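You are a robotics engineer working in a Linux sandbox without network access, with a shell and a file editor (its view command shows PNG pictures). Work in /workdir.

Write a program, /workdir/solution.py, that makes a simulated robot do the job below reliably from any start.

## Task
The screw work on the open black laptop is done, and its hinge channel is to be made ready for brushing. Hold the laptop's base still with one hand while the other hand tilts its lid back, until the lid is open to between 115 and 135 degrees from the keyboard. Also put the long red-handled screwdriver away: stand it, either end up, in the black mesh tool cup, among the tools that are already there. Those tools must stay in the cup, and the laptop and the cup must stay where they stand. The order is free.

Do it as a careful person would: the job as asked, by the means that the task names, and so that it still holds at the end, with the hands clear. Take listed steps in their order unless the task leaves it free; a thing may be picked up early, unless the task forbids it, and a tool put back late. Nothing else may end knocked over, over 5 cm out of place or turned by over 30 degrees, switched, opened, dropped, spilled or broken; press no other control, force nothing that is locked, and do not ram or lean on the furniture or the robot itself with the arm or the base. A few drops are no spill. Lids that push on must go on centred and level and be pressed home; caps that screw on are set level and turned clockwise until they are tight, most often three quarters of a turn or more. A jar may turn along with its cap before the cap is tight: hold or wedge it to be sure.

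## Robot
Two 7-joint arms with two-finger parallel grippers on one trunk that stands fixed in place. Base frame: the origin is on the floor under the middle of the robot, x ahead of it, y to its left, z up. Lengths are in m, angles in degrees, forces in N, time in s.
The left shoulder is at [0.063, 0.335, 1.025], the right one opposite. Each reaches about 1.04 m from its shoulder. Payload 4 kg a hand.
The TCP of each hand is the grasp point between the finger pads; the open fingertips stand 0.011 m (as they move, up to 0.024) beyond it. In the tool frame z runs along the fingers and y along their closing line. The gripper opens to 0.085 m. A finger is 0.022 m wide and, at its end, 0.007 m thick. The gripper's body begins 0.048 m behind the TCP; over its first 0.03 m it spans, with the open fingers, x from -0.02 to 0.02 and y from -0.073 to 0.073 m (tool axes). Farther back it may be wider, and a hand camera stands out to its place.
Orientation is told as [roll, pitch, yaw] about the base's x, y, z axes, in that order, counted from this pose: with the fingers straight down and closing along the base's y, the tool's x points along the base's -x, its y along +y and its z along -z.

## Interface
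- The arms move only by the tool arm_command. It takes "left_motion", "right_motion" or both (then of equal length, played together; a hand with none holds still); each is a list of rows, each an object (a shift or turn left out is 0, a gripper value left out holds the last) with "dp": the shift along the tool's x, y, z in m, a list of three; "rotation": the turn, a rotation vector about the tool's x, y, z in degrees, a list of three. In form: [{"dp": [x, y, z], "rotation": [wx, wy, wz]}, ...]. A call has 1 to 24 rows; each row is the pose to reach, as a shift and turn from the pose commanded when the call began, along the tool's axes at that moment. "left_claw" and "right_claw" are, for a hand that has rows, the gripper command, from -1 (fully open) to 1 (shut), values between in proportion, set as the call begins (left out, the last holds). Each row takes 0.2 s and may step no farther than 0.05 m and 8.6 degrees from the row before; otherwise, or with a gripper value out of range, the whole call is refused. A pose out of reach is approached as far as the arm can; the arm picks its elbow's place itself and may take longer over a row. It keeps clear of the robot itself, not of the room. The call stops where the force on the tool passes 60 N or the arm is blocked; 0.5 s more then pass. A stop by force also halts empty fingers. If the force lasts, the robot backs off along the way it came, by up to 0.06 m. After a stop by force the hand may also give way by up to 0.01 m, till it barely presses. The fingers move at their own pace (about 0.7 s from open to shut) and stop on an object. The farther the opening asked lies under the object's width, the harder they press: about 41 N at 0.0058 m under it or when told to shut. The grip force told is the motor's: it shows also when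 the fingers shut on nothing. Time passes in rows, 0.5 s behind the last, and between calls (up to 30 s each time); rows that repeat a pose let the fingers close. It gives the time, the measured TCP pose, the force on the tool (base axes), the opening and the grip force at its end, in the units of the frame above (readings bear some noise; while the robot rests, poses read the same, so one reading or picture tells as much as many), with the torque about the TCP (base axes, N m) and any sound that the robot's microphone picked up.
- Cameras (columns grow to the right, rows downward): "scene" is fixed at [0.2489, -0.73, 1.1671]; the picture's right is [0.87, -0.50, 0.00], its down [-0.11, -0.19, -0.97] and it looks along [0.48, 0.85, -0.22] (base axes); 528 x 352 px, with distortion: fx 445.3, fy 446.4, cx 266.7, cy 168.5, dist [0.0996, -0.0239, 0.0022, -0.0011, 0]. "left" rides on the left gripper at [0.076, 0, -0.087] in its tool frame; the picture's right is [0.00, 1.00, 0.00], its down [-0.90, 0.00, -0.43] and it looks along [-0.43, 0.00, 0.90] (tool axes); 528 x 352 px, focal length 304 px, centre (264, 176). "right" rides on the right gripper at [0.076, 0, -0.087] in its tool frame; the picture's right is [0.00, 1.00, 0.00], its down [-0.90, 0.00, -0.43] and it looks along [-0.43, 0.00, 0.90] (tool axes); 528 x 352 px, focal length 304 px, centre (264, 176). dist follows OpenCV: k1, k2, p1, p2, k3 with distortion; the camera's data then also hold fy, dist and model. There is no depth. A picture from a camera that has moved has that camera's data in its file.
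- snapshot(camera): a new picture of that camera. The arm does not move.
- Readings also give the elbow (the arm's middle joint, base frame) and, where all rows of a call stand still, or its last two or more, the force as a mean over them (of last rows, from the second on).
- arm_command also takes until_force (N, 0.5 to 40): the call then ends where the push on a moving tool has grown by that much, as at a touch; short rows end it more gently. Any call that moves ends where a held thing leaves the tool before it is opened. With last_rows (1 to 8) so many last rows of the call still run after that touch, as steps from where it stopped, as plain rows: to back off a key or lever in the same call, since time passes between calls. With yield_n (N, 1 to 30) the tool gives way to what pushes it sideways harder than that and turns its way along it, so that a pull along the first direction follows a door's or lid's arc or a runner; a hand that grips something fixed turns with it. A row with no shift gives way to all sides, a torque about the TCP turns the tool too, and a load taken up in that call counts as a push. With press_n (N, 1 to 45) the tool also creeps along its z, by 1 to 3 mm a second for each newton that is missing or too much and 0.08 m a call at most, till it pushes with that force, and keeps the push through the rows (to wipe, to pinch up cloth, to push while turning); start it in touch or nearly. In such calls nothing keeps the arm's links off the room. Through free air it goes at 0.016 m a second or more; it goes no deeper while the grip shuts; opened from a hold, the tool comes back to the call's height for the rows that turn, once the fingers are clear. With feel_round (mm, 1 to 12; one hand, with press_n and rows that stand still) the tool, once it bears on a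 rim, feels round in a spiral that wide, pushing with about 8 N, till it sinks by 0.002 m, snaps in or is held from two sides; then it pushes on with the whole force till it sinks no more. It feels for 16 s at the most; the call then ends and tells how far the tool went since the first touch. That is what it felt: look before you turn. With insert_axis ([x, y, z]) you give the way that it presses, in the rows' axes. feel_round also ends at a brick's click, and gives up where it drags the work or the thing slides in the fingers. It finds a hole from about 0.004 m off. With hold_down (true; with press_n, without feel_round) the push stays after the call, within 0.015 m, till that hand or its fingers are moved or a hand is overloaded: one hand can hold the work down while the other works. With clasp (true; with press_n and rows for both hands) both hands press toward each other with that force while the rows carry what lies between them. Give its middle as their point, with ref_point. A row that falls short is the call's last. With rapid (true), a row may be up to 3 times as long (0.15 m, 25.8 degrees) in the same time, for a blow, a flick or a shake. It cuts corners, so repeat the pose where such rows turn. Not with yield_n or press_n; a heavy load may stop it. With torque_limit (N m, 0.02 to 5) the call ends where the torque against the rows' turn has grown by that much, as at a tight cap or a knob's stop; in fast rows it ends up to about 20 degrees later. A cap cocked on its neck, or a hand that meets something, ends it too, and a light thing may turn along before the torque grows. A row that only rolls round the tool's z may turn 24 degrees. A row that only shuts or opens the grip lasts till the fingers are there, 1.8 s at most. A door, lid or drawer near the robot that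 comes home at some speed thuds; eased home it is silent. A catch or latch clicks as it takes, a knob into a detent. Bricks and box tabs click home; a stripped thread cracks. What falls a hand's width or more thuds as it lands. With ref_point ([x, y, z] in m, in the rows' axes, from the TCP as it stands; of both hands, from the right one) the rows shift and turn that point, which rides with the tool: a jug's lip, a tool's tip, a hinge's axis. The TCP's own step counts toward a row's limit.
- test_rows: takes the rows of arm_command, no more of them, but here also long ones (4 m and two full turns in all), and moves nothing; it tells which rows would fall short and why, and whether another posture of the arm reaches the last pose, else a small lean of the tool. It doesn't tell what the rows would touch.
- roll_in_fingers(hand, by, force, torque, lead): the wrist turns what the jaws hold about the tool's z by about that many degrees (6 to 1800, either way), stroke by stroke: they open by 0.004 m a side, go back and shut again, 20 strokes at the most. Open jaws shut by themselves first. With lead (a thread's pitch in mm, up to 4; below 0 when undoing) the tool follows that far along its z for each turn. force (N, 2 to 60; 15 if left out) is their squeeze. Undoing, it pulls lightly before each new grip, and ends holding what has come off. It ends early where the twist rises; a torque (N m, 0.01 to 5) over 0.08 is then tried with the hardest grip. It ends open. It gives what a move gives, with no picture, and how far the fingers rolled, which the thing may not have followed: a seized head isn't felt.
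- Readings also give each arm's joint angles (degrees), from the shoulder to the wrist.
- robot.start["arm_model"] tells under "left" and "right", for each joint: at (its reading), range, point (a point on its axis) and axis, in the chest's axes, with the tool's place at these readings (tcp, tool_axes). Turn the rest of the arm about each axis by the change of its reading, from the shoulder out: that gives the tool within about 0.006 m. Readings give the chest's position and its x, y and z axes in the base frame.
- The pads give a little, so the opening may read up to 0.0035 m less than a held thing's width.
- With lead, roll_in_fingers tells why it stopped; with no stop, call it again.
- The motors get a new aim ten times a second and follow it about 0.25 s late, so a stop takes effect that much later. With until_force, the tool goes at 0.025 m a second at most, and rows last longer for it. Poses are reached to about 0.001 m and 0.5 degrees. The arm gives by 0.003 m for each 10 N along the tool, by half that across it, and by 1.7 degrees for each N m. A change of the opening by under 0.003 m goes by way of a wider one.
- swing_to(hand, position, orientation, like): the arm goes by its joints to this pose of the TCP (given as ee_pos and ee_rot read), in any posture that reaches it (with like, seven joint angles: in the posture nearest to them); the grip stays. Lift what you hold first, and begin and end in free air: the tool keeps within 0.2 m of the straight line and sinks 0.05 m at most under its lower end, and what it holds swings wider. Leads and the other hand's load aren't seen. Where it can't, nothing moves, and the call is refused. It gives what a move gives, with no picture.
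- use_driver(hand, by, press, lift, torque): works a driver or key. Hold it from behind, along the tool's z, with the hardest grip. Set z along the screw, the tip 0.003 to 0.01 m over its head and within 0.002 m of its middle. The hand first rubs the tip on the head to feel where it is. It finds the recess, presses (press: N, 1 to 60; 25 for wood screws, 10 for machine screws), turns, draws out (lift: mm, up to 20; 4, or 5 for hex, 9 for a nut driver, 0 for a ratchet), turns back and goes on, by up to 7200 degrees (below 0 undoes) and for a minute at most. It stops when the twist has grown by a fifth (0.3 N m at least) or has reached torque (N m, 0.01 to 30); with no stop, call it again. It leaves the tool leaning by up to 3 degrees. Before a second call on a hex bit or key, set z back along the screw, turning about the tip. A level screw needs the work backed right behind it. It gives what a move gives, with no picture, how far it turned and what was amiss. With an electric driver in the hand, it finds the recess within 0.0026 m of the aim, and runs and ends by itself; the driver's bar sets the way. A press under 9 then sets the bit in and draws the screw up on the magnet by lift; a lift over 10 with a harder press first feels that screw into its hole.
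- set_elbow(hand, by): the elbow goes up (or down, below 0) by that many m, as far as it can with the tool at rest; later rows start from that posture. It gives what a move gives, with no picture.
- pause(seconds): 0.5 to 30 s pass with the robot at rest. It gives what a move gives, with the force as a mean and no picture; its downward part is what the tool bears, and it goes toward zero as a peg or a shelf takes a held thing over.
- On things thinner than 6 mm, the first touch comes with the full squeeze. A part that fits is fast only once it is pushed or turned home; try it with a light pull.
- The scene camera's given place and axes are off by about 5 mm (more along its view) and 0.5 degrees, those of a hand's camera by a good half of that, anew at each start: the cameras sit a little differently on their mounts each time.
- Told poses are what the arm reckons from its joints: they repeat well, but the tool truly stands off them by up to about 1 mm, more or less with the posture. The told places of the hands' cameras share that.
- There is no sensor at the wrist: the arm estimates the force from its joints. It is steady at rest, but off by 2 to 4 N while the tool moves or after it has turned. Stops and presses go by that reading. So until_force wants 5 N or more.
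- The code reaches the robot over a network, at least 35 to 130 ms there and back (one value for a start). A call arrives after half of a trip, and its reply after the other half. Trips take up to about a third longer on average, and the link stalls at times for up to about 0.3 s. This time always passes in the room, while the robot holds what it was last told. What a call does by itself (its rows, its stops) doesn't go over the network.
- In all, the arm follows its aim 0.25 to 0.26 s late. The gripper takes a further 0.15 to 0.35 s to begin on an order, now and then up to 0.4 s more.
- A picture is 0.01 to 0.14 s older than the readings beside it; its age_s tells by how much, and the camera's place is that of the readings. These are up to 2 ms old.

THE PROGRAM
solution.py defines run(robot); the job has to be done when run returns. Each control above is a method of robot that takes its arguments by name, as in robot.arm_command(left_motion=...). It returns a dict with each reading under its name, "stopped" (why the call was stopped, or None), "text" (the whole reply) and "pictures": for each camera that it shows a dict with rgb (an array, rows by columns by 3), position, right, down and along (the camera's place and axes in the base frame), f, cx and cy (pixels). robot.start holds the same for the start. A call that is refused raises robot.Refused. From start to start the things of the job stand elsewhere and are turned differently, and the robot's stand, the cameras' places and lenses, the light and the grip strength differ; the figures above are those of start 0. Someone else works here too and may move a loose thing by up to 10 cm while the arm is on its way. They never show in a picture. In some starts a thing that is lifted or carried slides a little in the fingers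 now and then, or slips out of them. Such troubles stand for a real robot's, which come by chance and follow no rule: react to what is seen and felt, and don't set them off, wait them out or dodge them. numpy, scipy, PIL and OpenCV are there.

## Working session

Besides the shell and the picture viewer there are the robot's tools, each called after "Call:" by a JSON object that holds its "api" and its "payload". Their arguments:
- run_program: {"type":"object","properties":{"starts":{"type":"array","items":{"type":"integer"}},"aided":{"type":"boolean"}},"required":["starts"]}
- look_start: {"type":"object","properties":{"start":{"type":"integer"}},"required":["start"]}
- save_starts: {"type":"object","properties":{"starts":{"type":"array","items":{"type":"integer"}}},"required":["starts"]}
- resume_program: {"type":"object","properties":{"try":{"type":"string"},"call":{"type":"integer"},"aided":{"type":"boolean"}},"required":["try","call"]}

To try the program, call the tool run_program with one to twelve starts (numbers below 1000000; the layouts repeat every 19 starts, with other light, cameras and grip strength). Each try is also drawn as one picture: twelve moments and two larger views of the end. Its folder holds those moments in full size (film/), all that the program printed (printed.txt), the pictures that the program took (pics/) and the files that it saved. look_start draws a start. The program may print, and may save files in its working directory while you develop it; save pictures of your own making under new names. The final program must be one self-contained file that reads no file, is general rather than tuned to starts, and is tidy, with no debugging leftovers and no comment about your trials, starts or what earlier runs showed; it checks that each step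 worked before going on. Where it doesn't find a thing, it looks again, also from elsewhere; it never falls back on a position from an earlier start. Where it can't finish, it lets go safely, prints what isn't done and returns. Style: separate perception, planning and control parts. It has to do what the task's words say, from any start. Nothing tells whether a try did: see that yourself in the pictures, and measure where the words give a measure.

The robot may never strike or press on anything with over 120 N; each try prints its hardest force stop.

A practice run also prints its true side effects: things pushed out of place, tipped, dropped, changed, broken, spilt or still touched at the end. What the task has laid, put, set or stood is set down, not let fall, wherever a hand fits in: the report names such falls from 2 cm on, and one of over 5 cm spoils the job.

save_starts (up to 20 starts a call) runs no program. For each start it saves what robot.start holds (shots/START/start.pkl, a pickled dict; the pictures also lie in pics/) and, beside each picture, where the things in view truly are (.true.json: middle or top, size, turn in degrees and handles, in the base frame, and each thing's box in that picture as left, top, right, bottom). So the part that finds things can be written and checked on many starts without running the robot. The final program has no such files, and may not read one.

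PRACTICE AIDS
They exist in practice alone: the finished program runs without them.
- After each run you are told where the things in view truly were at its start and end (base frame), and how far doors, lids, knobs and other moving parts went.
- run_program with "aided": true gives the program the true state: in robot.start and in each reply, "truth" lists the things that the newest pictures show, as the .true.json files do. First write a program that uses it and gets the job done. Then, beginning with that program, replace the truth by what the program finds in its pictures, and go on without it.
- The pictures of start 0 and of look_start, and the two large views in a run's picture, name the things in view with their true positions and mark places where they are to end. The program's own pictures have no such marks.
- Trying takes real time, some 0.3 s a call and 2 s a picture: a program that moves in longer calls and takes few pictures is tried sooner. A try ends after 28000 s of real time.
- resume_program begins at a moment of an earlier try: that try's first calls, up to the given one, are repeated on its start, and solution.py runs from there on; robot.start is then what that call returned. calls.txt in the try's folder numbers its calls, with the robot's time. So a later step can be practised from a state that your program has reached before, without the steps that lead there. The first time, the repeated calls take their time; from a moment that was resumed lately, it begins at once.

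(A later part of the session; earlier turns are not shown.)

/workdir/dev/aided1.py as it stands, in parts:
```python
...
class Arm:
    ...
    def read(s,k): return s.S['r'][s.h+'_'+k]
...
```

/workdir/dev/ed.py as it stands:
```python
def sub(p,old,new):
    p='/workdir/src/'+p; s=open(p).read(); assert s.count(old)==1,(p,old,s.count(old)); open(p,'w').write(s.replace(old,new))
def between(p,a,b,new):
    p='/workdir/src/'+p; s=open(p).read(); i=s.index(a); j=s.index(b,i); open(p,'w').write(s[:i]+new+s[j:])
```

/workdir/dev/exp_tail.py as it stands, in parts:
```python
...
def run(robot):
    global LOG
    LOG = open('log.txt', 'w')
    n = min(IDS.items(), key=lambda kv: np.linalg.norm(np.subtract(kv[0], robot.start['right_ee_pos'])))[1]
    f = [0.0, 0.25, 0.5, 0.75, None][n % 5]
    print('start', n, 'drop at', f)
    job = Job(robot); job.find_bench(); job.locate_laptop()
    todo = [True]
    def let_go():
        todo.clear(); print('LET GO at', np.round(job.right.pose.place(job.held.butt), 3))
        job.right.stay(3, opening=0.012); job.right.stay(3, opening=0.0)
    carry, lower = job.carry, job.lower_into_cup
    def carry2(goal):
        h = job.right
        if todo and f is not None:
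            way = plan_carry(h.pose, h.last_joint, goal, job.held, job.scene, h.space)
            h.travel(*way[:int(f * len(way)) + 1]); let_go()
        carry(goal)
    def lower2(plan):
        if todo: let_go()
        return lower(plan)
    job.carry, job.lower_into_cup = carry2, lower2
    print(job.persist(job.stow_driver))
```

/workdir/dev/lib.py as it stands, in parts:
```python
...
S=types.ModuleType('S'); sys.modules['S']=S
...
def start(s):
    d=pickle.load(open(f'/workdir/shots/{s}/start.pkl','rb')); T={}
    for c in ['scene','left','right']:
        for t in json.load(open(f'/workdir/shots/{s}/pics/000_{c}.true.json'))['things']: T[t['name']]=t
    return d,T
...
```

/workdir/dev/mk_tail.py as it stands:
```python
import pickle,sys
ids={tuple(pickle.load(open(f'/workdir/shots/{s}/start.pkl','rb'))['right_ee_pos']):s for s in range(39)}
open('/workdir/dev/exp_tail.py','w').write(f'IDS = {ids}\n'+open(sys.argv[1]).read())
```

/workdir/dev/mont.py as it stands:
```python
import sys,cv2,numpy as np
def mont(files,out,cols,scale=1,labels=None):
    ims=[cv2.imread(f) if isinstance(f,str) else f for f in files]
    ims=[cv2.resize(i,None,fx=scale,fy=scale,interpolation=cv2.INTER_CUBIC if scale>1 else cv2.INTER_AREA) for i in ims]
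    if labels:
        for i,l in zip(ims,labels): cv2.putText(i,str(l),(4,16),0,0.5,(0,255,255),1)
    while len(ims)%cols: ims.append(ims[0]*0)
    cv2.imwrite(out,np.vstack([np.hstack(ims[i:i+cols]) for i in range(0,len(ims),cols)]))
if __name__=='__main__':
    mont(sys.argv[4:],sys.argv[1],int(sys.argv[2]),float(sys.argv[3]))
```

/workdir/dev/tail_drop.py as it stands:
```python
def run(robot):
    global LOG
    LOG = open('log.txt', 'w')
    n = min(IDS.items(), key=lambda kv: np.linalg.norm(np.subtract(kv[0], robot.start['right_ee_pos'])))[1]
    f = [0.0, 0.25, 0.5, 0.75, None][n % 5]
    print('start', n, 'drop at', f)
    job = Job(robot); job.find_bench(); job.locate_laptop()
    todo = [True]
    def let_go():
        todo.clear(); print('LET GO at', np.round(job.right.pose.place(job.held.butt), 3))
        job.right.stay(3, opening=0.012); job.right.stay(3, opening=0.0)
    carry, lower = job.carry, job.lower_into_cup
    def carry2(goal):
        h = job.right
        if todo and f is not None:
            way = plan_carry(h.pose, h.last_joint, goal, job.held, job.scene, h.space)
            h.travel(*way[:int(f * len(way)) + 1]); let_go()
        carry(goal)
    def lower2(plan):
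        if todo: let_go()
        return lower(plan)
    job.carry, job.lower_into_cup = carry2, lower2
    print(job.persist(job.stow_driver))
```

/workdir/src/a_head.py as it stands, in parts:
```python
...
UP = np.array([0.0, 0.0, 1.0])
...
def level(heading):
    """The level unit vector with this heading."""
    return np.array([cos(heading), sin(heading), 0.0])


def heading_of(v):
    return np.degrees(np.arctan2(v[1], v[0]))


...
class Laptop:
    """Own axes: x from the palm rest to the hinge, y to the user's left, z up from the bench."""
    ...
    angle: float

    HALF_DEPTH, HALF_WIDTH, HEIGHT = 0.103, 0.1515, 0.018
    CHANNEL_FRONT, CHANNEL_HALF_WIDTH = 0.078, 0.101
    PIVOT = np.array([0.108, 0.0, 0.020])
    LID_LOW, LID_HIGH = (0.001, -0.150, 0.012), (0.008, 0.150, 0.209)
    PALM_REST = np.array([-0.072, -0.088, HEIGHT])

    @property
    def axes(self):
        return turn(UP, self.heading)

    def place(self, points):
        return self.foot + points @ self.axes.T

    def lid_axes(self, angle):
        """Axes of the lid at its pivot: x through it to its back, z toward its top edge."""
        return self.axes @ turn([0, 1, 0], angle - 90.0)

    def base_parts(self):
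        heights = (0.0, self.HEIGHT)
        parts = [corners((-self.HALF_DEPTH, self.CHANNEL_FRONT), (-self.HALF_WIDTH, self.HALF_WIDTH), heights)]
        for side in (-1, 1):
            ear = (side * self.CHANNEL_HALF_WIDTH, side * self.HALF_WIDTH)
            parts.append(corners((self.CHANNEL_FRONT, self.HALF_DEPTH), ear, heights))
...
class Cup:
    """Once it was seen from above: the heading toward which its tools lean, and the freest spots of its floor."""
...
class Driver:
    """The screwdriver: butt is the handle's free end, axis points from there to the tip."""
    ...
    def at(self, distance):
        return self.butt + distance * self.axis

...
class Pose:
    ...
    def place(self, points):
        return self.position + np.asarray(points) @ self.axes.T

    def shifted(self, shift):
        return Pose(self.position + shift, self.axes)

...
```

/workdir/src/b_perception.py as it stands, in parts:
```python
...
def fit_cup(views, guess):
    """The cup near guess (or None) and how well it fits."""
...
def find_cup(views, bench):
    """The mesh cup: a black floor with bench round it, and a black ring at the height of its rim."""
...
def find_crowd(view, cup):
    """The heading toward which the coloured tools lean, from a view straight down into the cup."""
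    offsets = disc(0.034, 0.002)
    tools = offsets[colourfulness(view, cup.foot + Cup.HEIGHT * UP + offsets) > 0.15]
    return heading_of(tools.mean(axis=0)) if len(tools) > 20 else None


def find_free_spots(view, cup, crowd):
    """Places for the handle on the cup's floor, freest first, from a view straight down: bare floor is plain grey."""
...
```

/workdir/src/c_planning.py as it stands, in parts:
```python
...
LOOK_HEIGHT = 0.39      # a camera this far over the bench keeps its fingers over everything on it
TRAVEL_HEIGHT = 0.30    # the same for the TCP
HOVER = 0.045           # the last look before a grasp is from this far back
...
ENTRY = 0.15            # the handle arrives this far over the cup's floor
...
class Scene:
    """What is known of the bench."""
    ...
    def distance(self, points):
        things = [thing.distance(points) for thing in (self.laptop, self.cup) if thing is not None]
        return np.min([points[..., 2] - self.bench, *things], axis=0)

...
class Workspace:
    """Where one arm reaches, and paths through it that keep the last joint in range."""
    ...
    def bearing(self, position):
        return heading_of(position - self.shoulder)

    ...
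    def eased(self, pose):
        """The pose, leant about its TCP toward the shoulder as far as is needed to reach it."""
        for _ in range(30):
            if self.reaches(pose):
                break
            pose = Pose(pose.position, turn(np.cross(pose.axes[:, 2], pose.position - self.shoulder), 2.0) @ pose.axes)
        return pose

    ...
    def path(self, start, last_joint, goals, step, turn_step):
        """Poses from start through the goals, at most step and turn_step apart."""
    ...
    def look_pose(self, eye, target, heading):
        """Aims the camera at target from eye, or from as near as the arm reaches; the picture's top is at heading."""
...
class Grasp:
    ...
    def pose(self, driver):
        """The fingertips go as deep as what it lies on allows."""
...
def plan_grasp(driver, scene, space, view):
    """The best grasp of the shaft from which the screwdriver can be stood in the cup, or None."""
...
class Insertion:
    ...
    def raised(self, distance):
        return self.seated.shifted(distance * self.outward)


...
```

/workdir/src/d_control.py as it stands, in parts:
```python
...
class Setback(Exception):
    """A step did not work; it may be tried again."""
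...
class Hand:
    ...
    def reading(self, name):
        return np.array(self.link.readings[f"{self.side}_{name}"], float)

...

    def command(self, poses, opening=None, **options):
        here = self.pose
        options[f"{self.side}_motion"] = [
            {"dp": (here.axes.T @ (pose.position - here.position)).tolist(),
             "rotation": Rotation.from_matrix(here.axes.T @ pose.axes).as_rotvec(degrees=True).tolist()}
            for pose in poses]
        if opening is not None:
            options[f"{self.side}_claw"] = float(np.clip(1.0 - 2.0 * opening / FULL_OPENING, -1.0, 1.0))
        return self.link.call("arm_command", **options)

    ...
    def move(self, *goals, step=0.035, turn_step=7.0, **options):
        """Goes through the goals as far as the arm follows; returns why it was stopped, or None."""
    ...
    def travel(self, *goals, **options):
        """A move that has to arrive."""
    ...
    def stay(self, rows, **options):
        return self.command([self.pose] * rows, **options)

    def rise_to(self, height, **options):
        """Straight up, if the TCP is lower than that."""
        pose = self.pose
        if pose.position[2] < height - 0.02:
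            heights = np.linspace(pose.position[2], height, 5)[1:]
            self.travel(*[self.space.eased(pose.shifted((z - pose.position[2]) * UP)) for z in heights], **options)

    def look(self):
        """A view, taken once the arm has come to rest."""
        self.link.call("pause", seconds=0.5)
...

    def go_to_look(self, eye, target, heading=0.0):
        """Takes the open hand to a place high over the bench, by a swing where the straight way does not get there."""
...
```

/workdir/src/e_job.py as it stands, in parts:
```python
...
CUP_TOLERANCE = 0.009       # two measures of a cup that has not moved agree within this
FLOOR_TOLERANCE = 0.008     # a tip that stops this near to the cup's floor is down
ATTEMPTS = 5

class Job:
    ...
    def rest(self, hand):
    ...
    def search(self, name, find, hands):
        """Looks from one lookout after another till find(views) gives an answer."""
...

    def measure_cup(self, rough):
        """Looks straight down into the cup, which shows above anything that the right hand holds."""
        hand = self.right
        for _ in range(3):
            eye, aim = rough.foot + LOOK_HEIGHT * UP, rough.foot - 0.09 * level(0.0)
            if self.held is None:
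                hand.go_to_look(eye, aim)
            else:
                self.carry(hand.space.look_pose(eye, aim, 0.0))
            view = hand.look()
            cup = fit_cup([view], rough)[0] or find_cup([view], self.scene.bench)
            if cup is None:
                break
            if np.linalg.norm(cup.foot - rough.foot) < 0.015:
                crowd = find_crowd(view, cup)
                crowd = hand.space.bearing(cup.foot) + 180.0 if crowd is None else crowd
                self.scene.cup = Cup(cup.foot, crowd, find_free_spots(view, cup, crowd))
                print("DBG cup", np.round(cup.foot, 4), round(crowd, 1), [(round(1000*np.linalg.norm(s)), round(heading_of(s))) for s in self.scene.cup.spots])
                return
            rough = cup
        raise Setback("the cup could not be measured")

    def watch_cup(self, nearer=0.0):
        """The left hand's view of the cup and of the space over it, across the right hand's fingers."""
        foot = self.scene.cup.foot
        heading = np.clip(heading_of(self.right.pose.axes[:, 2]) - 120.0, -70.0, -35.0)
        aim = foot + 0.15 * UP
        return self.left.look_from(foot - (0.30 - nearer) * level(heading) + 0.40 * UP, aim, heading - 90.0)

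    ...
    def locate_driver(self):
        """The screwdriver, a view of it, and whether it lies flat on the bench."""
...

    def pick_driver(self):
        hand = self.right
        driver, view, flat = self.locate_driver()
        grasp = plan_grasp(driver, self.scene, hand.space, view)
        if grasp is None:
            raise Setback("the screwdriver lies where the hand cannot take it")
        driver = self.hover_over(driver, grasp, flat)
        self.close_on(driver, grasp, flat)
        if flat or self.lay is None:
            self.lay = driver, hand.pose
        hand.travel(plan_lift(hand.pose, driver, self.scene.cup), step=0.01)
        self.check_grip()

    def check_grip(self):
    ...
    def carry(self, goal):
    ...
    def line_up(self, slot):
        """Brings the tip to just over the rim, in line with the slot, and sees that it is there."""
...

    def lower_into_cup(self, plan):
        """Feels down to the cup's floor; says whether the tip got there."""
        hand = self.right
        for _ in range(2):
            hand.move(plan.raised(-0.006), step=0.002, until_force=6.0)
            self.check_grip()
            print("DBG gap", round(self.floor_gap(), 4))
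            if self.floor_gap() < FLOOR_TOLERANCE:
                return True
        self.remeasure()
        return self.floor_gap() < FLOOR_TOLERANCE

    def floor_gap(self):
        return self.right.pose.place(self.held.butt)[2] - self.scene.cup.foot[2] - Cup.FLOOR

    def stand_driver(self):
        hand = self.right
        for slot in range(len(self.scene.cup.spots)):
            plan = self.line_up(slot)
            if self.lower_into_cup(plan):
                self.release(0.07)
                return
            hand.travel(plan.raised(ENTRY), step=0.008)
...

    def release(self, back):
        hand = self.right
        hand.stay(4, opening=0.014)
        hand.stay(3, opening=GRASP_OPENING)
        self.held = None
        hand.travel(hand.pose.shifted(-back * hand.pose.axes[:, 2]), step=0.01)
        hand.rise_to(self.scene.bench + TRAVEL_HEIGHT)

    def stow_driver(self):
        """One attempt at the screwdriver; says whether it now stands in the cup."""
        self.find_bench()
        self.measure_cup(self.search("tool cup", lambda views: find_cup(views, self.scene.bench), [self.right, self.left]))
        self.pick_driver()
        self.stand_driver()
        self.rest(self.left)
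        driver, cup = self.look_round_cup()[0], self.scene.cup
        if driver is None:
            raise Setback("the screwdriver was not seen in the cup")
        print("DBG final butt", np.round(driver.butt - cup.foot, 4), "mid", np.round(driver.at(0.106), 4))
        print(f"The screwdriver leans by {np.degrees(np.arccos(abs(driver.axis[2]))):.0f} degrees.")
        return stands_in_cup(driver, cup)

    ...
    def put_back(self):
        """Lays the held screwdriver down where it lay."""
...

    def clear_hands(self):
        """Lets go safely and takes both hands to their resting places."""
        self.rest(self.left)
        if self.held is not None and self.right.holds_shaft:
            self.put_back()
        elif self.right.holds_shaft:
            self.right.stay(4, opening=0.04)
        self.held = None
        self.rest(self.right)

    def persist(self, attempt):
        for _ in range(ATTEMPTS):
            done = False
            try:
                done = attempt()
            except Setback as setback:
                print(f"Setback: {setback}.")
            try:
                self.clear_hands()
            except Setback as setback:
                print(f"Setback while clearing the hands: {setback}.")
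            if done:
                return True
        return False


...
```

Call:
{"api": "run_program", "payload": {"starts": [20,21,22,23,24], "aided": true}}

```text
start 20: the program ran to its end; ended at 188 s after 120 calls; force stops 0; side effects: none; picture: runs/014_start20/film.png
truly, at the start (base frame, m): open laptop middle [0.68, 0.176, 0.779], turned -91.0 degrees; laptop lid middle [0.783, 0.173, 0.898], turned to 85.0 degrees (shut 0.0, open 135.0); red screwdriver middle [0.643, -0.08, 0.78], turned -90.0 degrees; mesh tool cup middle [0.69, -0.22, 0.82], turned -90.0 degrees; black screwdriver middle [0.681, -0.198, 0.854], turned -87.0 degrees; long nose pliers middle [0.66, -0.221, 0.85], turned -88.0 degrees; orange screwdriver middle [0.686, -0.211, 0.838], turned -89.0 degrees; teal precision screwdriver middle [0.684, -0.236, 0.84], turned -98.0 degrees; teal precision screwdriver middle [0.683, -0.221, 0.833], turned -88.0 degrees; right click key middle [0.591, 0.177, 0.787], slid to -0.0 (shut 0.0, open 0.001); touchpad middle [0.618, 0.196, 0.787], slid to -0.0 (shut 0.0, open 0.001); grey precision screwdriver middle [0.7, -0.213, 0.83], turned -143.0 degrees; space key middle [0.66, 0.198, 0.787], slid to -0.0 (shut 0.0, open 0.001); left alt key middle [0.661, 0.247, 0.787], slid to -0.0 (shut 0.0, open 0.001); right alt key middle [0.659, 0.149, 0.787], slid to -0.0 (shut 0.0, open 0.001); home key middle [0.662, 0.264, 0.787], slid to -0.0 (shut 0.0, open 0.001)
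truly, at the end (base frame, m): open laptop middle [0.68, 0.176, 0.779], turned -91.0 degrees; laptop lid middle [0.783, 0.173, 0.898], turned to 85.0 degrees (shut 0.0, open 135.0); red screwdriver middle [0.697, -0.246, 0.877], turned -179.0 degrees; mesh tool cup middle [0.69, -0.22, 0.82], turned -90.0 degrees; black screwdriver middle [0.682, -0.199, 0.855], turned -87.0 degrees; long nose pliers middle [0.66, -0.22, 0.85], turned -89.0 degrees; orange screwdriver middle [0.686, -0.21, 0.838], turned -88.0 degrees; teal precision screwdriver middle [0.682, -0.233, 0.84], turned -100.0 degrees; teal precision screwdriver middle [0.684, -0.221, 0.833], turned -88.0 degrees; grey precision screwdriver middle [0.7, -0.213, 0.83], turned -143.0 degrees; right click key middle [0.591, 0.177, 0.787], slid to -0.0 (shut 0.0, open 0.001); touchpad middle [0.618, 0.196, 0.787], slid to -0.0 (shut 0.0, open 0.001); left alt key middle [0.661, 0.247, 0.787], slid to -0.0 (shut 0.0, open 0.001); space key middle [0.66, 0.198, 0.787], slid to -0.0 (shut 0.0, open 0.001); home key middle [0.662, 0.264, 0.787], slid to -0.0 (shut 0.0, open 0.001); wad of old tape middle [0.619, -0.261, 0.775]
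truly, parts that move: laptop lid turns from 0 (shut) to 135 (open) degrees: 85 at the start, 85 to 85 on the way, 85 at the end; right click key slides from 0 (shut) to 1 (open) mm: -0 at the start, -0 to -0 on the way, -0 at the end; touchpad slides from 0 (shut) to 1 (open) mm: -0 at the start, -0 to -0 on the way, -0 at the end; space key slides from 0 (shut) to 1 (open) mm: -0 at the start, -0 to -0 on the way, -0 at the end; left alt key slides from 0 (shut) to 1 (open) mm: -0 at the start, -0 to -0 on the way, -0 at the end; right alt key slides from 0 (shut) to 1 (open) mm: -0 at the start, -0 to -0 on the way, -0 at the end; home key slides from 0 (shut) to 1 (open) mm: -0 at the start, -0 to -0 on the way, -0 at the end; fn key slides from 0 (shut) to 1 (open) mm: -0 at the start, -0 to -0 on the way, -0 at the end
start 20 drop at 0.0
DBG mount [ 0.0006  0.0025 -0.001   0.1289] 0.59
DBG mount [-0.0007  0.0006  0.0004  0.001 ] 0.62
DBG laptop [0.6806 0.1767 0.7707]
DBG cup [ 0.6908 -0.22    0.7707] -174.3 [(28, -72), (28, -44), (28, -4)]
DBG driver [ 0.7502 -0.0789  0.7786] [-1.     0.001  0.028] True
DBG hover Grasp(along=0.134, pitch=18, spin=0, flipped=False) [ 0.0009 -0.0015  0.    ] 0.94
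LET GO at [ 0.736 -0.08   0.823]
Setback: the screwdriver slipped out of the fingers.
DBG cup [ 0.6906 -0.2201  0.7707] -173.3 [(28, -75), (28, -47), (28, -19)]
DBG driver [ 0.7286 -0.0793  0.7778] [-1.    -0.006  0.027] True
DBG hover Grasp(along=0.134, pitch=18, spin=0, flipped=False) [ 0.0012 -0.0013  0.    ] 0.94
DBG held [ 0.1282 -0.      0.0587] [-0.0714  0.     -0.0033] [-0.0009 -0.     -0.0012] [-0.0026  0.0014  0.    ] 0.0053
DBG held [ 0.1276 -0.      0.0585] [-0.0722  0.     -0.003 ] [-0.0006 -0.     -0.0003] [-0.0026  0.0013  0.    ] 0.0053
DBG gap -0.0009
DBG final butt [ 0.0071 -0.0234  0.0023] mid [ 0.6968 -0.2463  0.879 ]
The screwdriver leans by 2 degrees.
True

start 21: the program ran to its end; ended at 172 s after 118 calls; force stops 0; side effects: none; picture: runs/014_start21/film.png
truly, at the start (base frame, m): open laptop middle [0.63, 0.176, 0.779], turned -91.0 degrees; laptop lid middle [0.733, 0.173, 0.898], turned to 85.0 degrees (shut 0.0, open 135.0); red screwdriver middle [0.593, -0.08, 0.78], turned -90.0 degrees; mesh tool cup middle [0.64, -0.22, 0.82], turned -90.0 degrees; black screwdriver middle [0.631, -0.198, 0.854], turned -87.0 degrees; long nose pliers middle [0.61, -0.221, 0.85], turned -88.0 degrees; orange screwdriver middle [0.636, -0.211, 0.838], turned -89.0 degrees; teal precision screwdriver middle [0.634, -0.236, 0.84], turned -98.0 degrees; teal precision screwdriver middle [0.633, -0.221, 0.833], turned -88.0 degrees; grey precision screwdriver middle [0.65, -0.213, 0.83], turned -143.0 degrees
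truly, at the end (base frame, m): open laptop middle [0.63, 0.176, 0.779], turned -91.0 degrees; laptop lid middle [0.733, 0.173, 0.898], turned to 85.0 degrees (shut 0.0, open 135.0); red screwdriver middle [0.647, -0.246, 0.877], turned -176.0 degrees; mesh tool cup middle [0.639, -0.22, 0.82], turned -91.0 degrees; black screwdriver middle [0.631, -0.199, 0.855], turned -88.0 degrees; orange screwdriver middle [0.636, -0.21, 0.838], turned -89.0 degrees; long nose pliers middle [0.609, -0.22, 0.85], turned -90.0 degrees; teal precision screwdriver middle [0.632, -0.233, 0.839], turned -101.0 degrees; teal precision screwdriver middle [0.633, -0.221, 0.833], turned -89.0 degrees; grey precision screwdriver middle [0.65, -0.213, 0.83], turned -143.0 degrees; touchpad middle [0.568, 0.196, 0.787], slid to -0.0 (shut 0.0, open 0.001); right click key middle [0.541, 0.177, 0.787], slid to -0.0 (shut 0.0, open 0.001); left alt key middle [0.611, 0.247, 0.787], slid to -0.0 (shut 0.0, open 0.001); home key middle [0.612, 0.264, 0.787], slid to -0.0 (shut 0.0, open 0.001); space key middle [0.61, 0.198, 0.787], slid to -0.0 (shut 0.0, open 0.001); letter c key middle [0.628, 0.232, 0.787], slid to -0.0 (shut 0.0, open 0.001)
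truly, parts that move: laptop lid turns from 0 (shut) to 135 (open) degrees: 85 at the start, 85 to 85 on the way, 85 at the end; right arrow key slides from 0 (shut) to 1 (open) mm: -0 at the start, -0 to -0 on the way, -0 at the end; page down key slides from 0 (shut) to 1 (open) mm: -0 at the start, -0 to -0 on the way, -0 at the end; right click key slides from 0 (shut) to 1 (open) mm: -0 at the start, -0 to -0 on the way, -0 at the end; touchpad slides from 0 (shut) to 1 (open) mm: -0 at the start, -0 to -0 on the way, -0 at the end; space key slides from 0 (shut) to 1 (open) mm: -0 at the start, -0 to -0 on the way, -0 at the end; left alt key slides from 0 (shut) to 1 (open) mm: -0 at the start, -0 to -0 on the way, -0 at the end; home key slides from 0 (shut) to 1 (open) mm: -0 at the start, -0 to -0 on the way, -0 at the end
start 21 drop at 0.25
DBG mount [ 0.0033  0.0009  0.0023 -0.1312] 0.63
DBG mount [ 0.0004 -0.0004  0.0019  0.0216] 0.69
DBG laptop [0.6324 0.1762 0.7692]
DBG cup [ 0.6383 -0.2203  0.7692] -172.3 [(28, -74), (28, -6), (28, -46)]
DBG driver [ 0.6983 -0.0807  0.7773] [-0.999 -0.001  0.034] True
DBG hover Grasp(along=0.134, pitch=18, spin=0, flipped=False) [0.0016 0.0015 0.    ] 0.93
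LET GO at [ 0.692 -0.148  0.864]
Setback: the screwdriver slipped out of the fingers.
DBG cup [ 0.6384 -0.2204  0.7692] -171.6 [(28, -74), (28, -46), (28, -6)]
DBG driver [ 0.6681 -0.0713  0.7774] [-0.997 -0.069  0.025] True
DBG hover Grasp(along=0.134, pitch=18, spin=0, flipped=False) [0.0021 0.0013 0.    ] 0.93
DBG held [ 0.1289 -0.      0.061 ] [-0.0691  0.     -0.0058] [-0.0004 -0.      0.0004] [ 0.0013 -0.0007  0.    ] 0.0052
DBG held [ 0.1294 -0.      0.0605] [-0.0691  0.     -0.005 ] [ 0.0004 -0.     -0.0005] [ 0.0011 -0.0007  0.    ] 0.0052
DBG gap -0.003
DBG final butt [ 0.0072 -0.0247  0.0019] mid [ 0.6462 -0.2458  0.8771]
The screwdriver leans by 0 degrees.
True

start 22: the program ran to its end; ended at 295 s after 176 calls; force stops 0; side effects: none; picture: runs/014_start22/film.png
truly, at the start (base frame, m): open laptop middle [0.63, 0.226, 0.779], turned -91.0 degrees; laptop lid middle [0.733, 0.223, 0.898], turned to 85.0 degrees (shut 0.0, open 135.0); red screwdriver middle [0.593, -0.03, 0.78], turned -90.0 degrees; mesh tool cup middle [0.64, -0.17, 0.82], turned -90.0 degrees; black screwdriver middle [0.631, -0.148, 0.854], turned -87.0 degrees; long nose pliers middle [0.61, -0.171, 0.85], turned -88.0 degrees; orange screwdriver middle [0.636, -0.161, 0.838], turned -89.0 degrees; teal precision screwdriver middle [0.634, -0.186, 0.84], turned -98.0 degrees; teal precision screwdriver middle [0.633, -0.171, 0.833], turned -88.0 degrees; grey precision screwdriver middle [0.65, -0.163, 0.83], turned -143.0 degrees; wad of old tape middle [0.569, -0.211, 0.775]; right arrow key middle [0.597, 0.105, 0.787], slid to -0.0 (shut 0.0, open 0.001); page down key middle [0.609, 0.105, 0.787], slid to -0.0 (shut 0.0, open 0.001);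 loose letter t keycap middle [0.715, -0.185, 0.771], turned -78.0 degrees; down arrow key middle [0.598, 0.126, 0.787], slid to -0.0 (shut 0.0, open 0.001); up arrow key middle [0.61, 0.125, 0.787], slid to -0.0 (shut 0.0, open 0.001)
truly, at the end (base frame, m): open laptop middle [0.63, 0.226, 0.779], turned -91.0 degrees; laptop lid middle [0.733, 0.223, 0.898], turned to 85.0 degrees (shut 0.0, open 135.0); red screwdriver middle [0.648, -0.183, 0.877], turned -168.0 degrees; mesh tool cup middle [0.632, -0.163, 0.82], turned -77.0 degrees; black screwdriver middle [0.617, -0.139, 0.851], turned -69.0 degrees; orange screwdriver middle [0.621, -0.15, 0.839], turned -92.0 degrees; long nose pliers middle [0.604, -0.171, 0.85], turned -74.0 degrees; teal precision screwdriver middle [0.63, -0.177, 0.839], turned -84.0 degrees; teal precision screwdriver middle [0.628, -0.165, 0.833], turned -75.0 degrees; grey precision screwdriver middle [0.64, -0.152, 0.831], turned -133.0 degrees; right click key middle [0.541, 0.227, 0.787], slid to -0.0 (shut 0.0, open 0.001); touchpad middle [0.568, 0.246, 0.787], slid to -0.0 (shut 0.0, open 0.001); space key middle [0.61, 0.248, 0.787], slid to -0.0 (shut 0.0, open 0.001); right alt key middle [0.609, 0.199, 0.787], slid to -0.0 (shut 0.0, open 0.001); menu key middle [0.609, 0.183, 0.787], slid to -0.0 (shut 0.0, open 0.001); letter n key middle [0.627, 0.226, 0.787], slid to -0.0 (shut 0.0, open 0.001)
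truly, parts that move: laptop lid turns from 0 (shut) to 135 (open) degrees: 85 at the start, 85 to 85 on the way, 85 at the end; right arrow key slides from 0 (shut) to 1 (open) mm: -0 at the start, -0 to -0 on the way, -0 at the end; page down key slides from 0 (shut) to 1 (open) mm: -0 at the start, -0 to -0 on the way, -0 at the end; down arrow key slides from 0 (shut) to 1 (open) mm: -0 at the start, -0 to -0 on the way, -0 at the end; up arrow key slides from 0 (shut) to 1 (open) mm: -0 at the start, -0 to -0 on the way, -0 at the end; right click key slides from 0 (shut) to 1 (open) mm: -0 at the start, -0 to -0 on the way, -0 at the end; touchpad slides from 0 (shut) to 1 (open) mm: -0 at the start, -0 to -0 on the way, -0 at the end; space key slides from 0 (shut) to 1 (open) mm: -0 at the start, -0 to -0 on the way, -0 at the end
start 22 drop at 0.5
DBG mount [0.0014 0.0028 0.0002 0.03  ] 0.62
DBG mount [ 0.0022 -0.0001 -0.0006 -0.0539] 0.61
DBG laptop [0.6289 0.2282 0.769 ]
DBG cup [ 0.6376 -0.1704  0.769 ] -172.3 [(28, -70), (28, -42), (28, -6)]
DBG driver [ 0.6969 -0.0304  0.7766] [-0.999 -0.002  0.037] True
DBG hover Grasp(along=0.134, pitch=18, spin=0, flipped=False) [ 0.0024 -0.0006  0.    ] 0.94
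LET GO at [ 0.673 -0.181  0.914]
Setback: the screwdriver slipped out of the fingers.
DBG cup [ 0.6382 -0.1695  0.769 ] -115.8 [(28, 62), (16, 26), (28, 94)]
DBG standing 118 0.82
DBG held [ 0.1222 -0.      0.0715] [-0.0659  0.     -0.0196] [-0.0004 -0.      0.0066] [0.0016 0.0029 0.    ] 0.0052
DBG held [ 0.1214 -0.      0.0704] [-0.0671  0.     -0.0199] [-0.0008 -0.     -0.001 ] [0.0016 0.003  0.    ] 0.0052
DBG gap 0.0117
DBG gap 0.0115
Setback: the screwdriver and the cup could not be seen together.
DBG cup [ 0.6296 -0.1629  0.769 ] -159.9 [(28, -50), (28, 46), (28, -22)]
DBG driver [ 0.7001 -0.0336  0.7771] [-0.999  0.023  0.026] True
DBG hover Grasp(along=0.134, pitch=18, spin=0, flipped=False) [ 0.002  -0.0007  0.    ] 0.94
DBG held [ 0.1298 -0.      0.0589] [-0.0698  0.     -0.003 ] [ 0.0005 -0.     -0.0003] [0.0008 0.0024 0.    ] 0.0052
DBG held [ 0.1303 -0.      0.0584] [-0.0695  0.     -0.0028] [ 0.0005 -0.     -0.0005] [0.0007 0.0023 0.    ] 0.0052
DBG gap -0.0021
DBG standing 81 0.82
DBG final butt [ 0.0164 -0.0131  0.0041] mid [ 0.6461 -0.1802  0.879 ]
The screwdriver leans by 2 degrees.
True

start 23: the program ran to its end; ended at 185 s after 119 calls; force stops 0; side effects: driver grey was pushed out of place; picture: runs/014_start23/film.png
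truly, at the start (base frame, m): open laptop middle [0.68, 0.226, 0.779], turned -91.0 degrees; laptop lid middle [0.783, 0.223, 0.898], turned to 85.0 degrees (shut 0.0, open 135.0); red screwdriver middle [0.643, -0.03, 0.78], turned -90.0 degrees; mesh tool cup middle [0.69, -0.17, 0.82], turned -90.0 degrees; black screwdriver middle [0.681, -0.148, 0.854], turned -87.0 degrees; long nose pliers middle [0.66, -0.171, 0.85], turned -88.0 degrees; orange screwdriver middle [0.686, -0.161, 0.838], turned -89.0 degrees; teal precision screwdriver middle [0.684, -0.186, 0.84], turned -98.0 degrees; teal precision screwdriver middle [0.683, -0.171, 0.833], turned -88.0 degrees; right click key middle [0.591, 0.227, 0.787], slid to -0.0 (shut 0.0, open 0.001); touchpad middle [0.618, 0.246, 0.787], slid to -0.0 (shut 0.0, open 0.001)
truly, at the end (base frame, m): open laptop middle [0.68, 0.226, 0.779], turned -91.0 degrees; laptop lid middle [0.783, 0.223, 0.898], turned to 85.0 degrees (shut 0.0, open 135.0); red screwdriver middle [0.68, -0.185, 0.878], turned -116.0 degrees; mesh tool cup middle [0.674, -0.187, 0.82], turned -112.0 degrees; black screwdriver middle [0.675, -0.161, 0.853], turned -106.0 degrees; teal precision screwdriver middle [0.665, -0.2, 0.838], turned -121.0 degrees; long nose pliers middle [0.646, -0.176, 0.85], turned -111.0 degrees; orange screwdriver middle [0.676, -0.172, 0.838], turned -111.0 degrees; teal precision screwdriver middle [0.666, -0.175, 0.834], turned -107.0 degrees; grey precision screwdriver middle [0.694, -0.175, 0.833], turned -130.0 degrees; right click key middle [0.591, 0.227, 0.787], slid to -0.0 (shut 0.0, open 0.001); touchpad middle [0.618, 0.246, 0.787], slid to -0.0 (shut 0.0, open 0.001); wad of old tape middle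 [0.619, -0.211, 0.775]; space key middle [0.66, 0.248, 0.787], slid to -0.0 (shut 0.0, open 0.001); right alt key middle [0.659, 0.199, 0.787], slid to -0.0 (shut 0.0, open 0.001); menu key middle [0.659, 0.183, 0.787], slid to -0.0 (shut 0.0, open 0.001)
truly, parts that move: laptop lid turns from 0 (shut) to 135 (open) degrees: 85 at the start, 85 to 85 on the way, 85 at the end; right click key slides from 0 (shut) to 1 (open) mm: -0 at the start, -0 to -0 on the way, -0 at the end; touchpad slides from 0 (shut) to 1 (open) mm: -0 at the start, -0 to -0 on the way, -0 at the end; space key slides from 0 (shut) to 1 (open) mm: -0 at the start, -0 to -0 on the way, -0 at the end; right alt key slides from 0 (shut) to 1 (open) mm: -0 at the start, -0 to -0 on the way, -0 at the end; menu key slides from 0 (shut) to 1 (open) mm: -0 at the start, -0 to -0 on the way, -0 at the end; fn key slides from 0 (shut) to 1 (open) mm: -0 at the start, -0 to -0 on the way, -0 at the end; home key slides from 0 (shut) to 1 (open) mm: -0 at the start, -0 to -0 on the way, -0 at the end
start 23 drop at 0.75
DBG mount [ 0.0019  0.0009 -0.0011  0.3613] 0.64
DBG mount [-0.0014 -0.0017 -0.0008  0.0109] 0.64
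DBG laptop [0.6818 0.2274 0.7693]
DBG cup [ 0.6913 -0.1689  0.7693] -172.4 [(28, -70), (28, -42), (28, -6)]
DBG driver [ 0.7507 -0.0283  0.7782] [-1.    -0.002  0.03 ] True
DBG hover Grasp(along=0.134, pitch=18, spin=0, flipped=False) [ 0.0005 -0.0008  0.    ] 0.94
LET GO at [ 0.709 -0.19   0.922]
Setback: the screwdriver slipped out of the fingers.
DBG cup [ 0.6916 -0.169   0.7693] 97.1 [(28, -105), (16, -125), (28, -133)]
Setback: the screwdriver lies where the hand cannot take it.
DBG cup [ 0.6917 -0.1688  0.7693] -15.4 [(28, -101), (28, 79), (22, -129)]
DBG held [ 0.1453 -0.      0.093 ] [-0.0353  0.     -0.0122] [ 0.0031 -0.     -0.0008] [0.0041 0.0017 0.    ] 0.0049
DBG held [ 0.1456 -0.      0.0915] [-0.0359  0.     -0.0122] [ 0.0002 -0.     -0.0016] [0.0039 0.002  0.    ] 0.0049
DBG gap -0.0011
DBG final butt [-0.0053 -0.024   0.007 ] mid [ 0.681  -0.1841  0.8818]
The screwdriver leans by 6 degrees.
True

start 24: the program ran to its end; ended at 192 s after 114 calls; force stops 0; side effects: none; picture: runs/014_start24/film.png
truly, at the start (base frame, m): open laptop middle [0.58, 0.176, 0.779], turned -91.0 degrees; laptop lid middle [0.683, 0.173, 0.898], turned to 85.0 degrees (shut 0.0, open 135.0); red screwdriver middle [0.543, -0.08, 0.78], turned -90.0 degrees; mesh tool cup middle [0.59, -0.22, 0.82], turned -90.0 degrees; black screwdriver middle [0.581, -0.198, 0.854], turned -87.0 degrees; orange screwdriver middle [0.586, -0.211, 0.838], turned -89.0 degrees; long nose pliers middle [0.56, -0.221, 0.85], turned -88.0 degrees; teal precision screwdriver middle [0.584, -0.236, 0.84], turned -98.0 degrees; teal precision screwdriver middle [0.583, -0.221, 0.833], turned -88.0 degrees; grey precision screwdriver middle [0.6, -0.213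, 0.83], turned -143.0 degrees; right click key middle [0.491, 0.177, 0.787], slid to -0.0 (shut 0.0, open 0.001); touchpad middle [0.518, 0.196, 0.787], slid to -0.0 (shut 0.0, open 0.001); space key middle [0.56, 0.198, 0.787], slid to -0.0 (shut 0.0, open 0.001); left alt key middle [0.561, 0.247, 0.787], slid to -0.0 (shut 0.0, open 0.001); home key middle [0.562, 0.264, 0.787], slid to -0.0 (shut 0.0, open 0.001); wad of old tape middle [0.519, -0.261, 0.775]
truly, at the end (base frame, m): open laptop middle [0.58, 0.176, 0.779], turned -91.0 degrees; laptop lid middle [0.683, 0.173, 0.898], turned to 85.0 degrees (shut 0.0, open 135.0); red screwdriver middle [0.596, -0.246, 0.877], turned -178.0 degrees; mesh tool cup middle [0.59, -0.22, 0.82], turned -90.0 degrees; black screwdriver middle [0.581, -0.198, 0.855], turned -87.0 degrees; orange screwdriver middle [0.587, -0.21, 0.837], turned -88.0 degrees; long nose pliers middle [0.56, -0.221, 0.85], turned -88.0 degrees; teal precision screwdriver middle [0.582, -0.232, 0.84], turned -97.0 degrees; teal precision screwdriver middle [0.582, -0.22, 0.834], turned -87.0 degrees; grey precision screwdriver middle [0.599, -0.214, 0.83], turned -101.0 degrees; left alt key middle [0.561, 0.247, 0.787], slid to -0.0 (shut 0.0, open 0.001); home key middle [0.562, 0.264, 0.787], slid to -0.0 (shut 0.0, open 0.001); letter c key middle [0.578, 0.232, 0.787], slid to -0.0 (shut 0.0, open 0.001); space key middle [0.56, 0.198, 0.787], slid to -0.0 (shut 0.0, open 0.001); letter x key middle [0.579, 0.25, 0.787], slid to -0.0 (shut 0.0, open 0.001); letter v key middle [0.578, 0.213, 0.787], slid to -0.0 (shut 0.0, open 0.001)
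truly, parts that move: laptop lid turns from 0 (shut) to 135 (open) degrees: 85 at the start, 85 to 85 on the way, 85 at the end; right click key slides from 0 (shut) to 1 (open) mm: -0 at the start, -0 to -0 on the way, -0 at the end; touchpad slides from 0 (shut) to 1 (open) mm: -0 at the start, -0 to -0 on the way, -0 at the end; space key slides from 0 (shut) to 1 (open) mm: -0 at the start, -0 to -0 on the way, -0 at the end; left alt key slides from 0 (shut) to 1 (open) mm: -0 at the start, -0 to -0 on the way, -0 at the end; home key slides from 0 (shut) to 1 (open) mm: -0 at the start, -0 to -0 on the way, -0 at the end; fn key slides from 0 (shut) to 1 (open) mm: -0 at the start, -0 to -0 on the way, -0 at the end; letter c key slides from 0 (shut) to 1 (open) mm: -0 at the start, -0 to -0 on the way, -0 at the end
start 24 drop at None
DBG mount [ 0.0002  0.002  -0.0037  0.0576] 0.59
DBG mount [-0.0003  0.0009 -0.0024 -0.1547] 0.67
DBG laptop [0.5811 0.1757 0.7699]
DBG cup [ 0.5898 -0.2209  0.7699] -175.2 [(28, -73), (28, -45), (28, 63)]
DBG driver [ 0.6505 -0.0809  0.7767] [-0.999  0.001  0.038] True
DBG hover Grasp(along=0.134, pitch=18, spin=0, flipped=False) [-0.     -0.0004  0.    ] 0.94
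DBG held [ 0.1254 -0.      0.0662] [-0.0704  0.     -0.0069] [-0.0032 -0.      0.0058] [-0.0011  0.0036  0.    ] 0.0052
DBG held [ 0.1253 -0.      0.0655] [-0.0709  0.     -0.0065] [-0.0001 -0.     -0.0007] [-0.001   0.0036  0.    ] 0.0052
LET GO at [ 0.605 -0.239  0.889]
Setback: the screwdriver slipped out of the fingers.
DBG cup [ 0.5899 -0.2209  0.7699] -163.5 [(28, -78), (16, -74), (28, 62)]
DBG held [ 0.1295 -0.      0.0515] [-0.0704  0.     -0.0095] [ 0.0022 -0.     -0.0003] [-0.0009  0.0032  0.    ] 0.0049
DBG held [ 0.1288 -0.      0.0513] [-0.0716  0.     -0.0083] [-0.0007 -0.     -0.0002] [-0.0011  0.0035  0.    ] 0.0049
DBG gap -0.0013
DBG final butt [ 0.0057 -0.0234  0.0026] mid [ 0.5956 -0.2468  0.8785]
The screwdriver leans by 1 degrees.
True
```

```bash
cd /workdir/dev; python3 - <<'E'
from lib import *
import glob
ims=[]
for run,lo in (('014_start23',50),('014_start22',50)):
    fs=[f for f in sorted(glob.glob(f'/workdir/runs/{run}/pics/*_right.png')) if int(os.path.basename(f)[:3])>=lo]
    for f in fs[1:5]:
        im=cv2.imread(f)[10:250,114:414].copy(); cv2.putText(im,os.path.basename(f),(4,14),0,.5,(0,255,0),1); ims.append(im)
cv2.imwrite('a.png',np.vstack([np.hstack(ims[:4]),np.hstack(ims[4:])]))
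E
cat > t11.py <<'E'
from lib import *
from multiprocessing import Pool
d=start(0)[0]; space=S.Workspace(d['arm_model']['right'],d['chest position'],d['chest axes'])
sp=[0.028*S.level(-73)]
class Vw: darkness=staticmethod(lambda p:np.zeros(p.shape[:-1]))
def one(i):
    r=np.random.default_rng(i)
    o=np.array([r.choice([0,-.05,-.1]),r.choice([0,.05,.1]),0])
    sc=S.Scene(0.77,S.Laptop(np.array([.68,.126,.77])+o,-1,125),S.Cup(np.array([.69,-.27,.77])+o,185,sp))
    while True:
        if i<120: mid=np.array([.643,-.13,.7795])+o+r.uniform(.04,.1)*S.level(r.uniform(0,360)); h=180+r.uniform(-25,25)
        else: mid=np.array([.69,-.27,.7795])+o+r.uniform(.05,.17)*S.level(r.uniform(0,360)); h=r.uniform(0,360)
        dr=S.Driver(mid-.106*S.level(h),S.level(h))
        P=np.linspace(dr.butt,dr.tip,20)
        if min(sc.laptop.distance(P).min(),sc.cup.distance(P).min())>.008 and dr.at(.09)[0]>.56+o[0] and dr.butt[0]>.55+o[0]: break
    g=S.plan_grasp(dr,sc,space,Vw)
    return i<120,g is not None,np.round(mid-sc.cup.foot,3)[:2],round(h),o[:2]
with Pool(8) as p: R=p.map(one,range(240))
for k in (True,False):
    print(k,np.mean([r[1] for r in R if r[0]==k]))
    print([(r[2].tolist(),r[3]) for r in R if r[0]==k and not r[1]][:14])
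E
nproc; time python3 t11.py
```

```text
2
True 0.9916666666666667
[([-0.014, 0.234], 180)]
False 0.9666666666666667
[([0.149, 0.066], 352), ([0.031, 0.07], 327), ([0.056, -0.06], 75), ([0.034, -0.069], 69)]
real	0m30.201s
user	0m59.242s
sys	0m0.084s
```

View /workdir/dev/a.png

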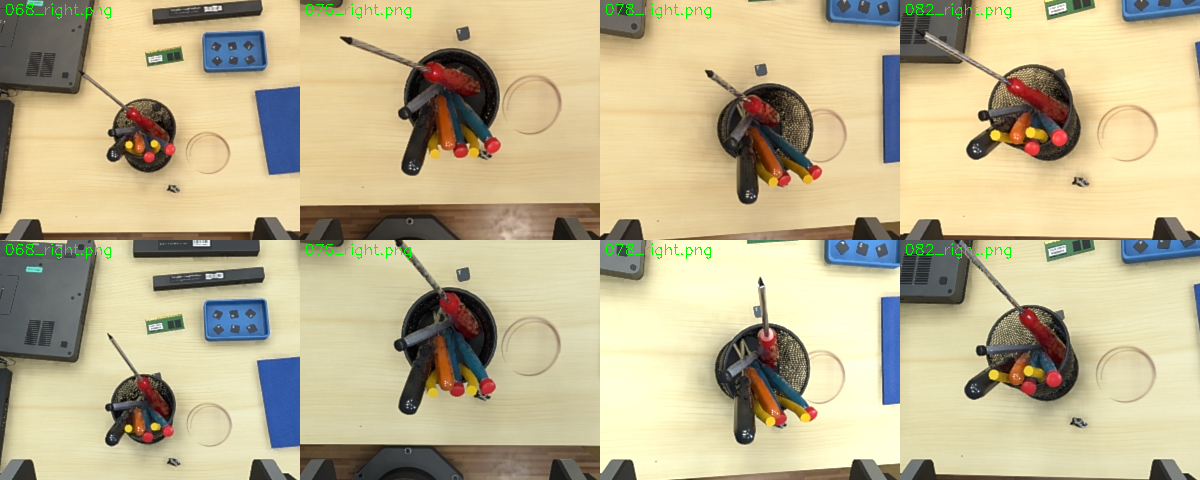

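```bash
cd /workdir/dev; python3 - <<'E'
from ed import *
A,B,C,D,E='a_head.py','b_perception.py','c_planning.py','d_control.py','e_job.py'
between(E,'''    def measure_cup''','''    def watch_cup''','''    def look_into_cup(self, cup):
        """The right hand's view from straight over the cup, which it turns aside from what it holds."""
        hand, eye = self.right, cup.foot + LOOK_HEIGHT * UP
        if self.held is None:
            hand.go_to_look(eye, cup.foot - 0.09 * level(0.0))
        else:
            self.carry(hand.space.look_pose(eye, cup.foot - 0.09 * level(0.0) + 0.15 * level(90.0), 0.0))
        return hand.look()

    def measure_cup(self, rough):
        """Finds the cup's place and, unless it stands where it stood, where its tools leave room."""
        for _ in range(3):
            view = self.look_into_cup(rough)
            cup, known = fit_cup([view], rough)[0] or find_cup([view], self.scene.bench), self.scene.cup
            if cup is None:
                break
            if np.linalg.norm(cup.foot - rough.foot) > 0.015:
                rough = cup
                continue
            if known is not None and np.linalg.norm(cup.foot - known.foot) < CUP_TOLERANCE:
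                self.scene.cup = Cup(cup.foot, known.crowd, known.spots)
                return
            crowd = find_crowd(view, cup)
            if crowd is None:
                crowd = self.right.space.bearing(cup.foot) + 180.0
            self.scene.cup = Cup(cup.foot, crowd, find_free_spots(view, cup, crowd))
            print("DBG cup", np.round(cup.foot, 4), round(crowd, 1), [(round(1000*np.linalg.norm(s)), round(heading_of(s))) for s in self.scene.cup.spots])
            return
        raise Setback("the cup could not be measured")

''')
between(E,'''    def lower_into_cup''','''    def release''','''    def lower_into_cup(self, plan):
        """Feels down toward the cup's floor; gives how far over it the handle came to rest."""
        hand, gap = self.right, np.inf
        for _ in range(4):
            hand.move(plan.raised(-0.006), step=0.002, until_force=6.0)
            self.check_grip()
            before, gap = gap, hand.pose.place(self.held.butt)[2] - self.scene.cup.foot[2] - Cup.FLOOR
            print("DBG gap", round(gap, 4))
            if gap < FLOOR_TOLERANCE or before - gap < 0.003:
                break
        return gap

    def stand_driver(self):
        for spot, allowed in SEATINGS:
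            plan = self.line_up(spot)
            if self.lower_into_cup(plan) < allowed:
                self.release(0.07)
                return
            self.right.travel(plan.raised(ENTRY), step=0.008)
        raise Setback("the handle did not get down into the cup")

''')
s=open('/workdir/src/'+E).read().replace('slot','spot'); open('/workdir/src/'+E,'w').write(s)
sub(E,"Brings the tip to just over the rim, in line with the spot","Brings the butt to just over the rim, in line with this free spot")
sub(E,'''FLOOR_TOLERANCE = 0.008     # a tip that stops this near to the cup's floor is down
''','''FLOOR_TOLERANCE = 0.008     # a handle that stops this near to the cup's floor is down
# Free spots to try in turn, and how high on the other tools' tips the handle may come to rest there.
SEATINGS = [(0, FLOOR_TOLERANCE), (0, 0.015), (1, 0.015), (2, 0.025), (0, 0.035)]
''')
between(E,'''    def clear_hands''','''    def persist''','''    def clear_hands(self):
        """Lets go safely and takes both hands to their resting places."""
        hand = self.right
        self.rest(self.left)
        if self.held is not None and hand.holds_shaft:
            self.put_back()
        elif self.held is not None or hand.grips:
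            self.release(HOVER)
        self.rest(hand)

''')
between(E,'''    def release''','''    def stow_driver''','''    def release(self, back):
        """Opens the fingers by little at first, so that what they held settles, and draws back from it."""
        hand, width = self.right, self.right.reading("width")
        if hand.grips:
            hand.stay(4, opening=width + 0.009)
            hand.stay(3, opening=width + 0.021)
        self.held = None
        hand.travel(hand.space.eased(hand.pose.shifted(-back * hand.pose.axes[:, 2])), step=0.01)
        hand.rise_to(self.scene.bench + TRAVEL_HEIGHT)

''')
between(D,'''    @property
    def holds_shaft''','''    def command''','''    @property
    def grips(self):
        return self.reading("width") > 0.0025 and self.reading("finger_force") > 8.0

    @property
    def holds_shaft(self):
        return self.grips and self.reading("width") < 0.011

''')
sub(E,'''            except Setback as setback:
                print(f"Setback: {setback}.")''','''            except (Setback, ValueError, cv2.error) as setback:
                print(f"Setback: {setback}.")''')
between(E,'''    def pick_driver''','''        driver = self.hover_over''','''    def pick_driver(self, driver, view, flat):
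        hand = self.right
        grasp = plan_grasp(driver, self.scene, hand.space, view)
        if grasp is None:
            raise Setback("the hand cannot take the screwdriver where it is")
''')
sub(E,'''        self.pick_driver()
''','''        self.pick_driver(*self.locate_driver())
''')
sub(E,'''        self.measure_cup(self.search("tool cup", lambda views: find_cup(views, self.scene.bench), [self.right, self.left]))
''','''        rough = self.search("tool cup", lambda views: find_cup(views, self.scene.bench), [self.right, self.left])
        self.measure_cup(rough)
''')
s=open('tail_drop.py').read()
s=s.replace("f = [0.0, 0.25, 0.5, 0.75, None][n % 5]","f = {22: 0.5, 23: 0.75, 25: 0.35, 26: 0.42, 27: None}[n]").replace("    print(job.persist(job.stow_driver))","    if n == 27:\n        try: job.stow_driver()\n        except Setback as e: print(e); job.clear_hands()\n    else: print(job.persist(job.stow_driver))")
open('tail_drop.py','w').write(s)
E
python3 mk_tail.py tail_drop.py; cd ..; dev/build.sh debug dev/exp_tail.py
```

```text
1507 solution.py
```

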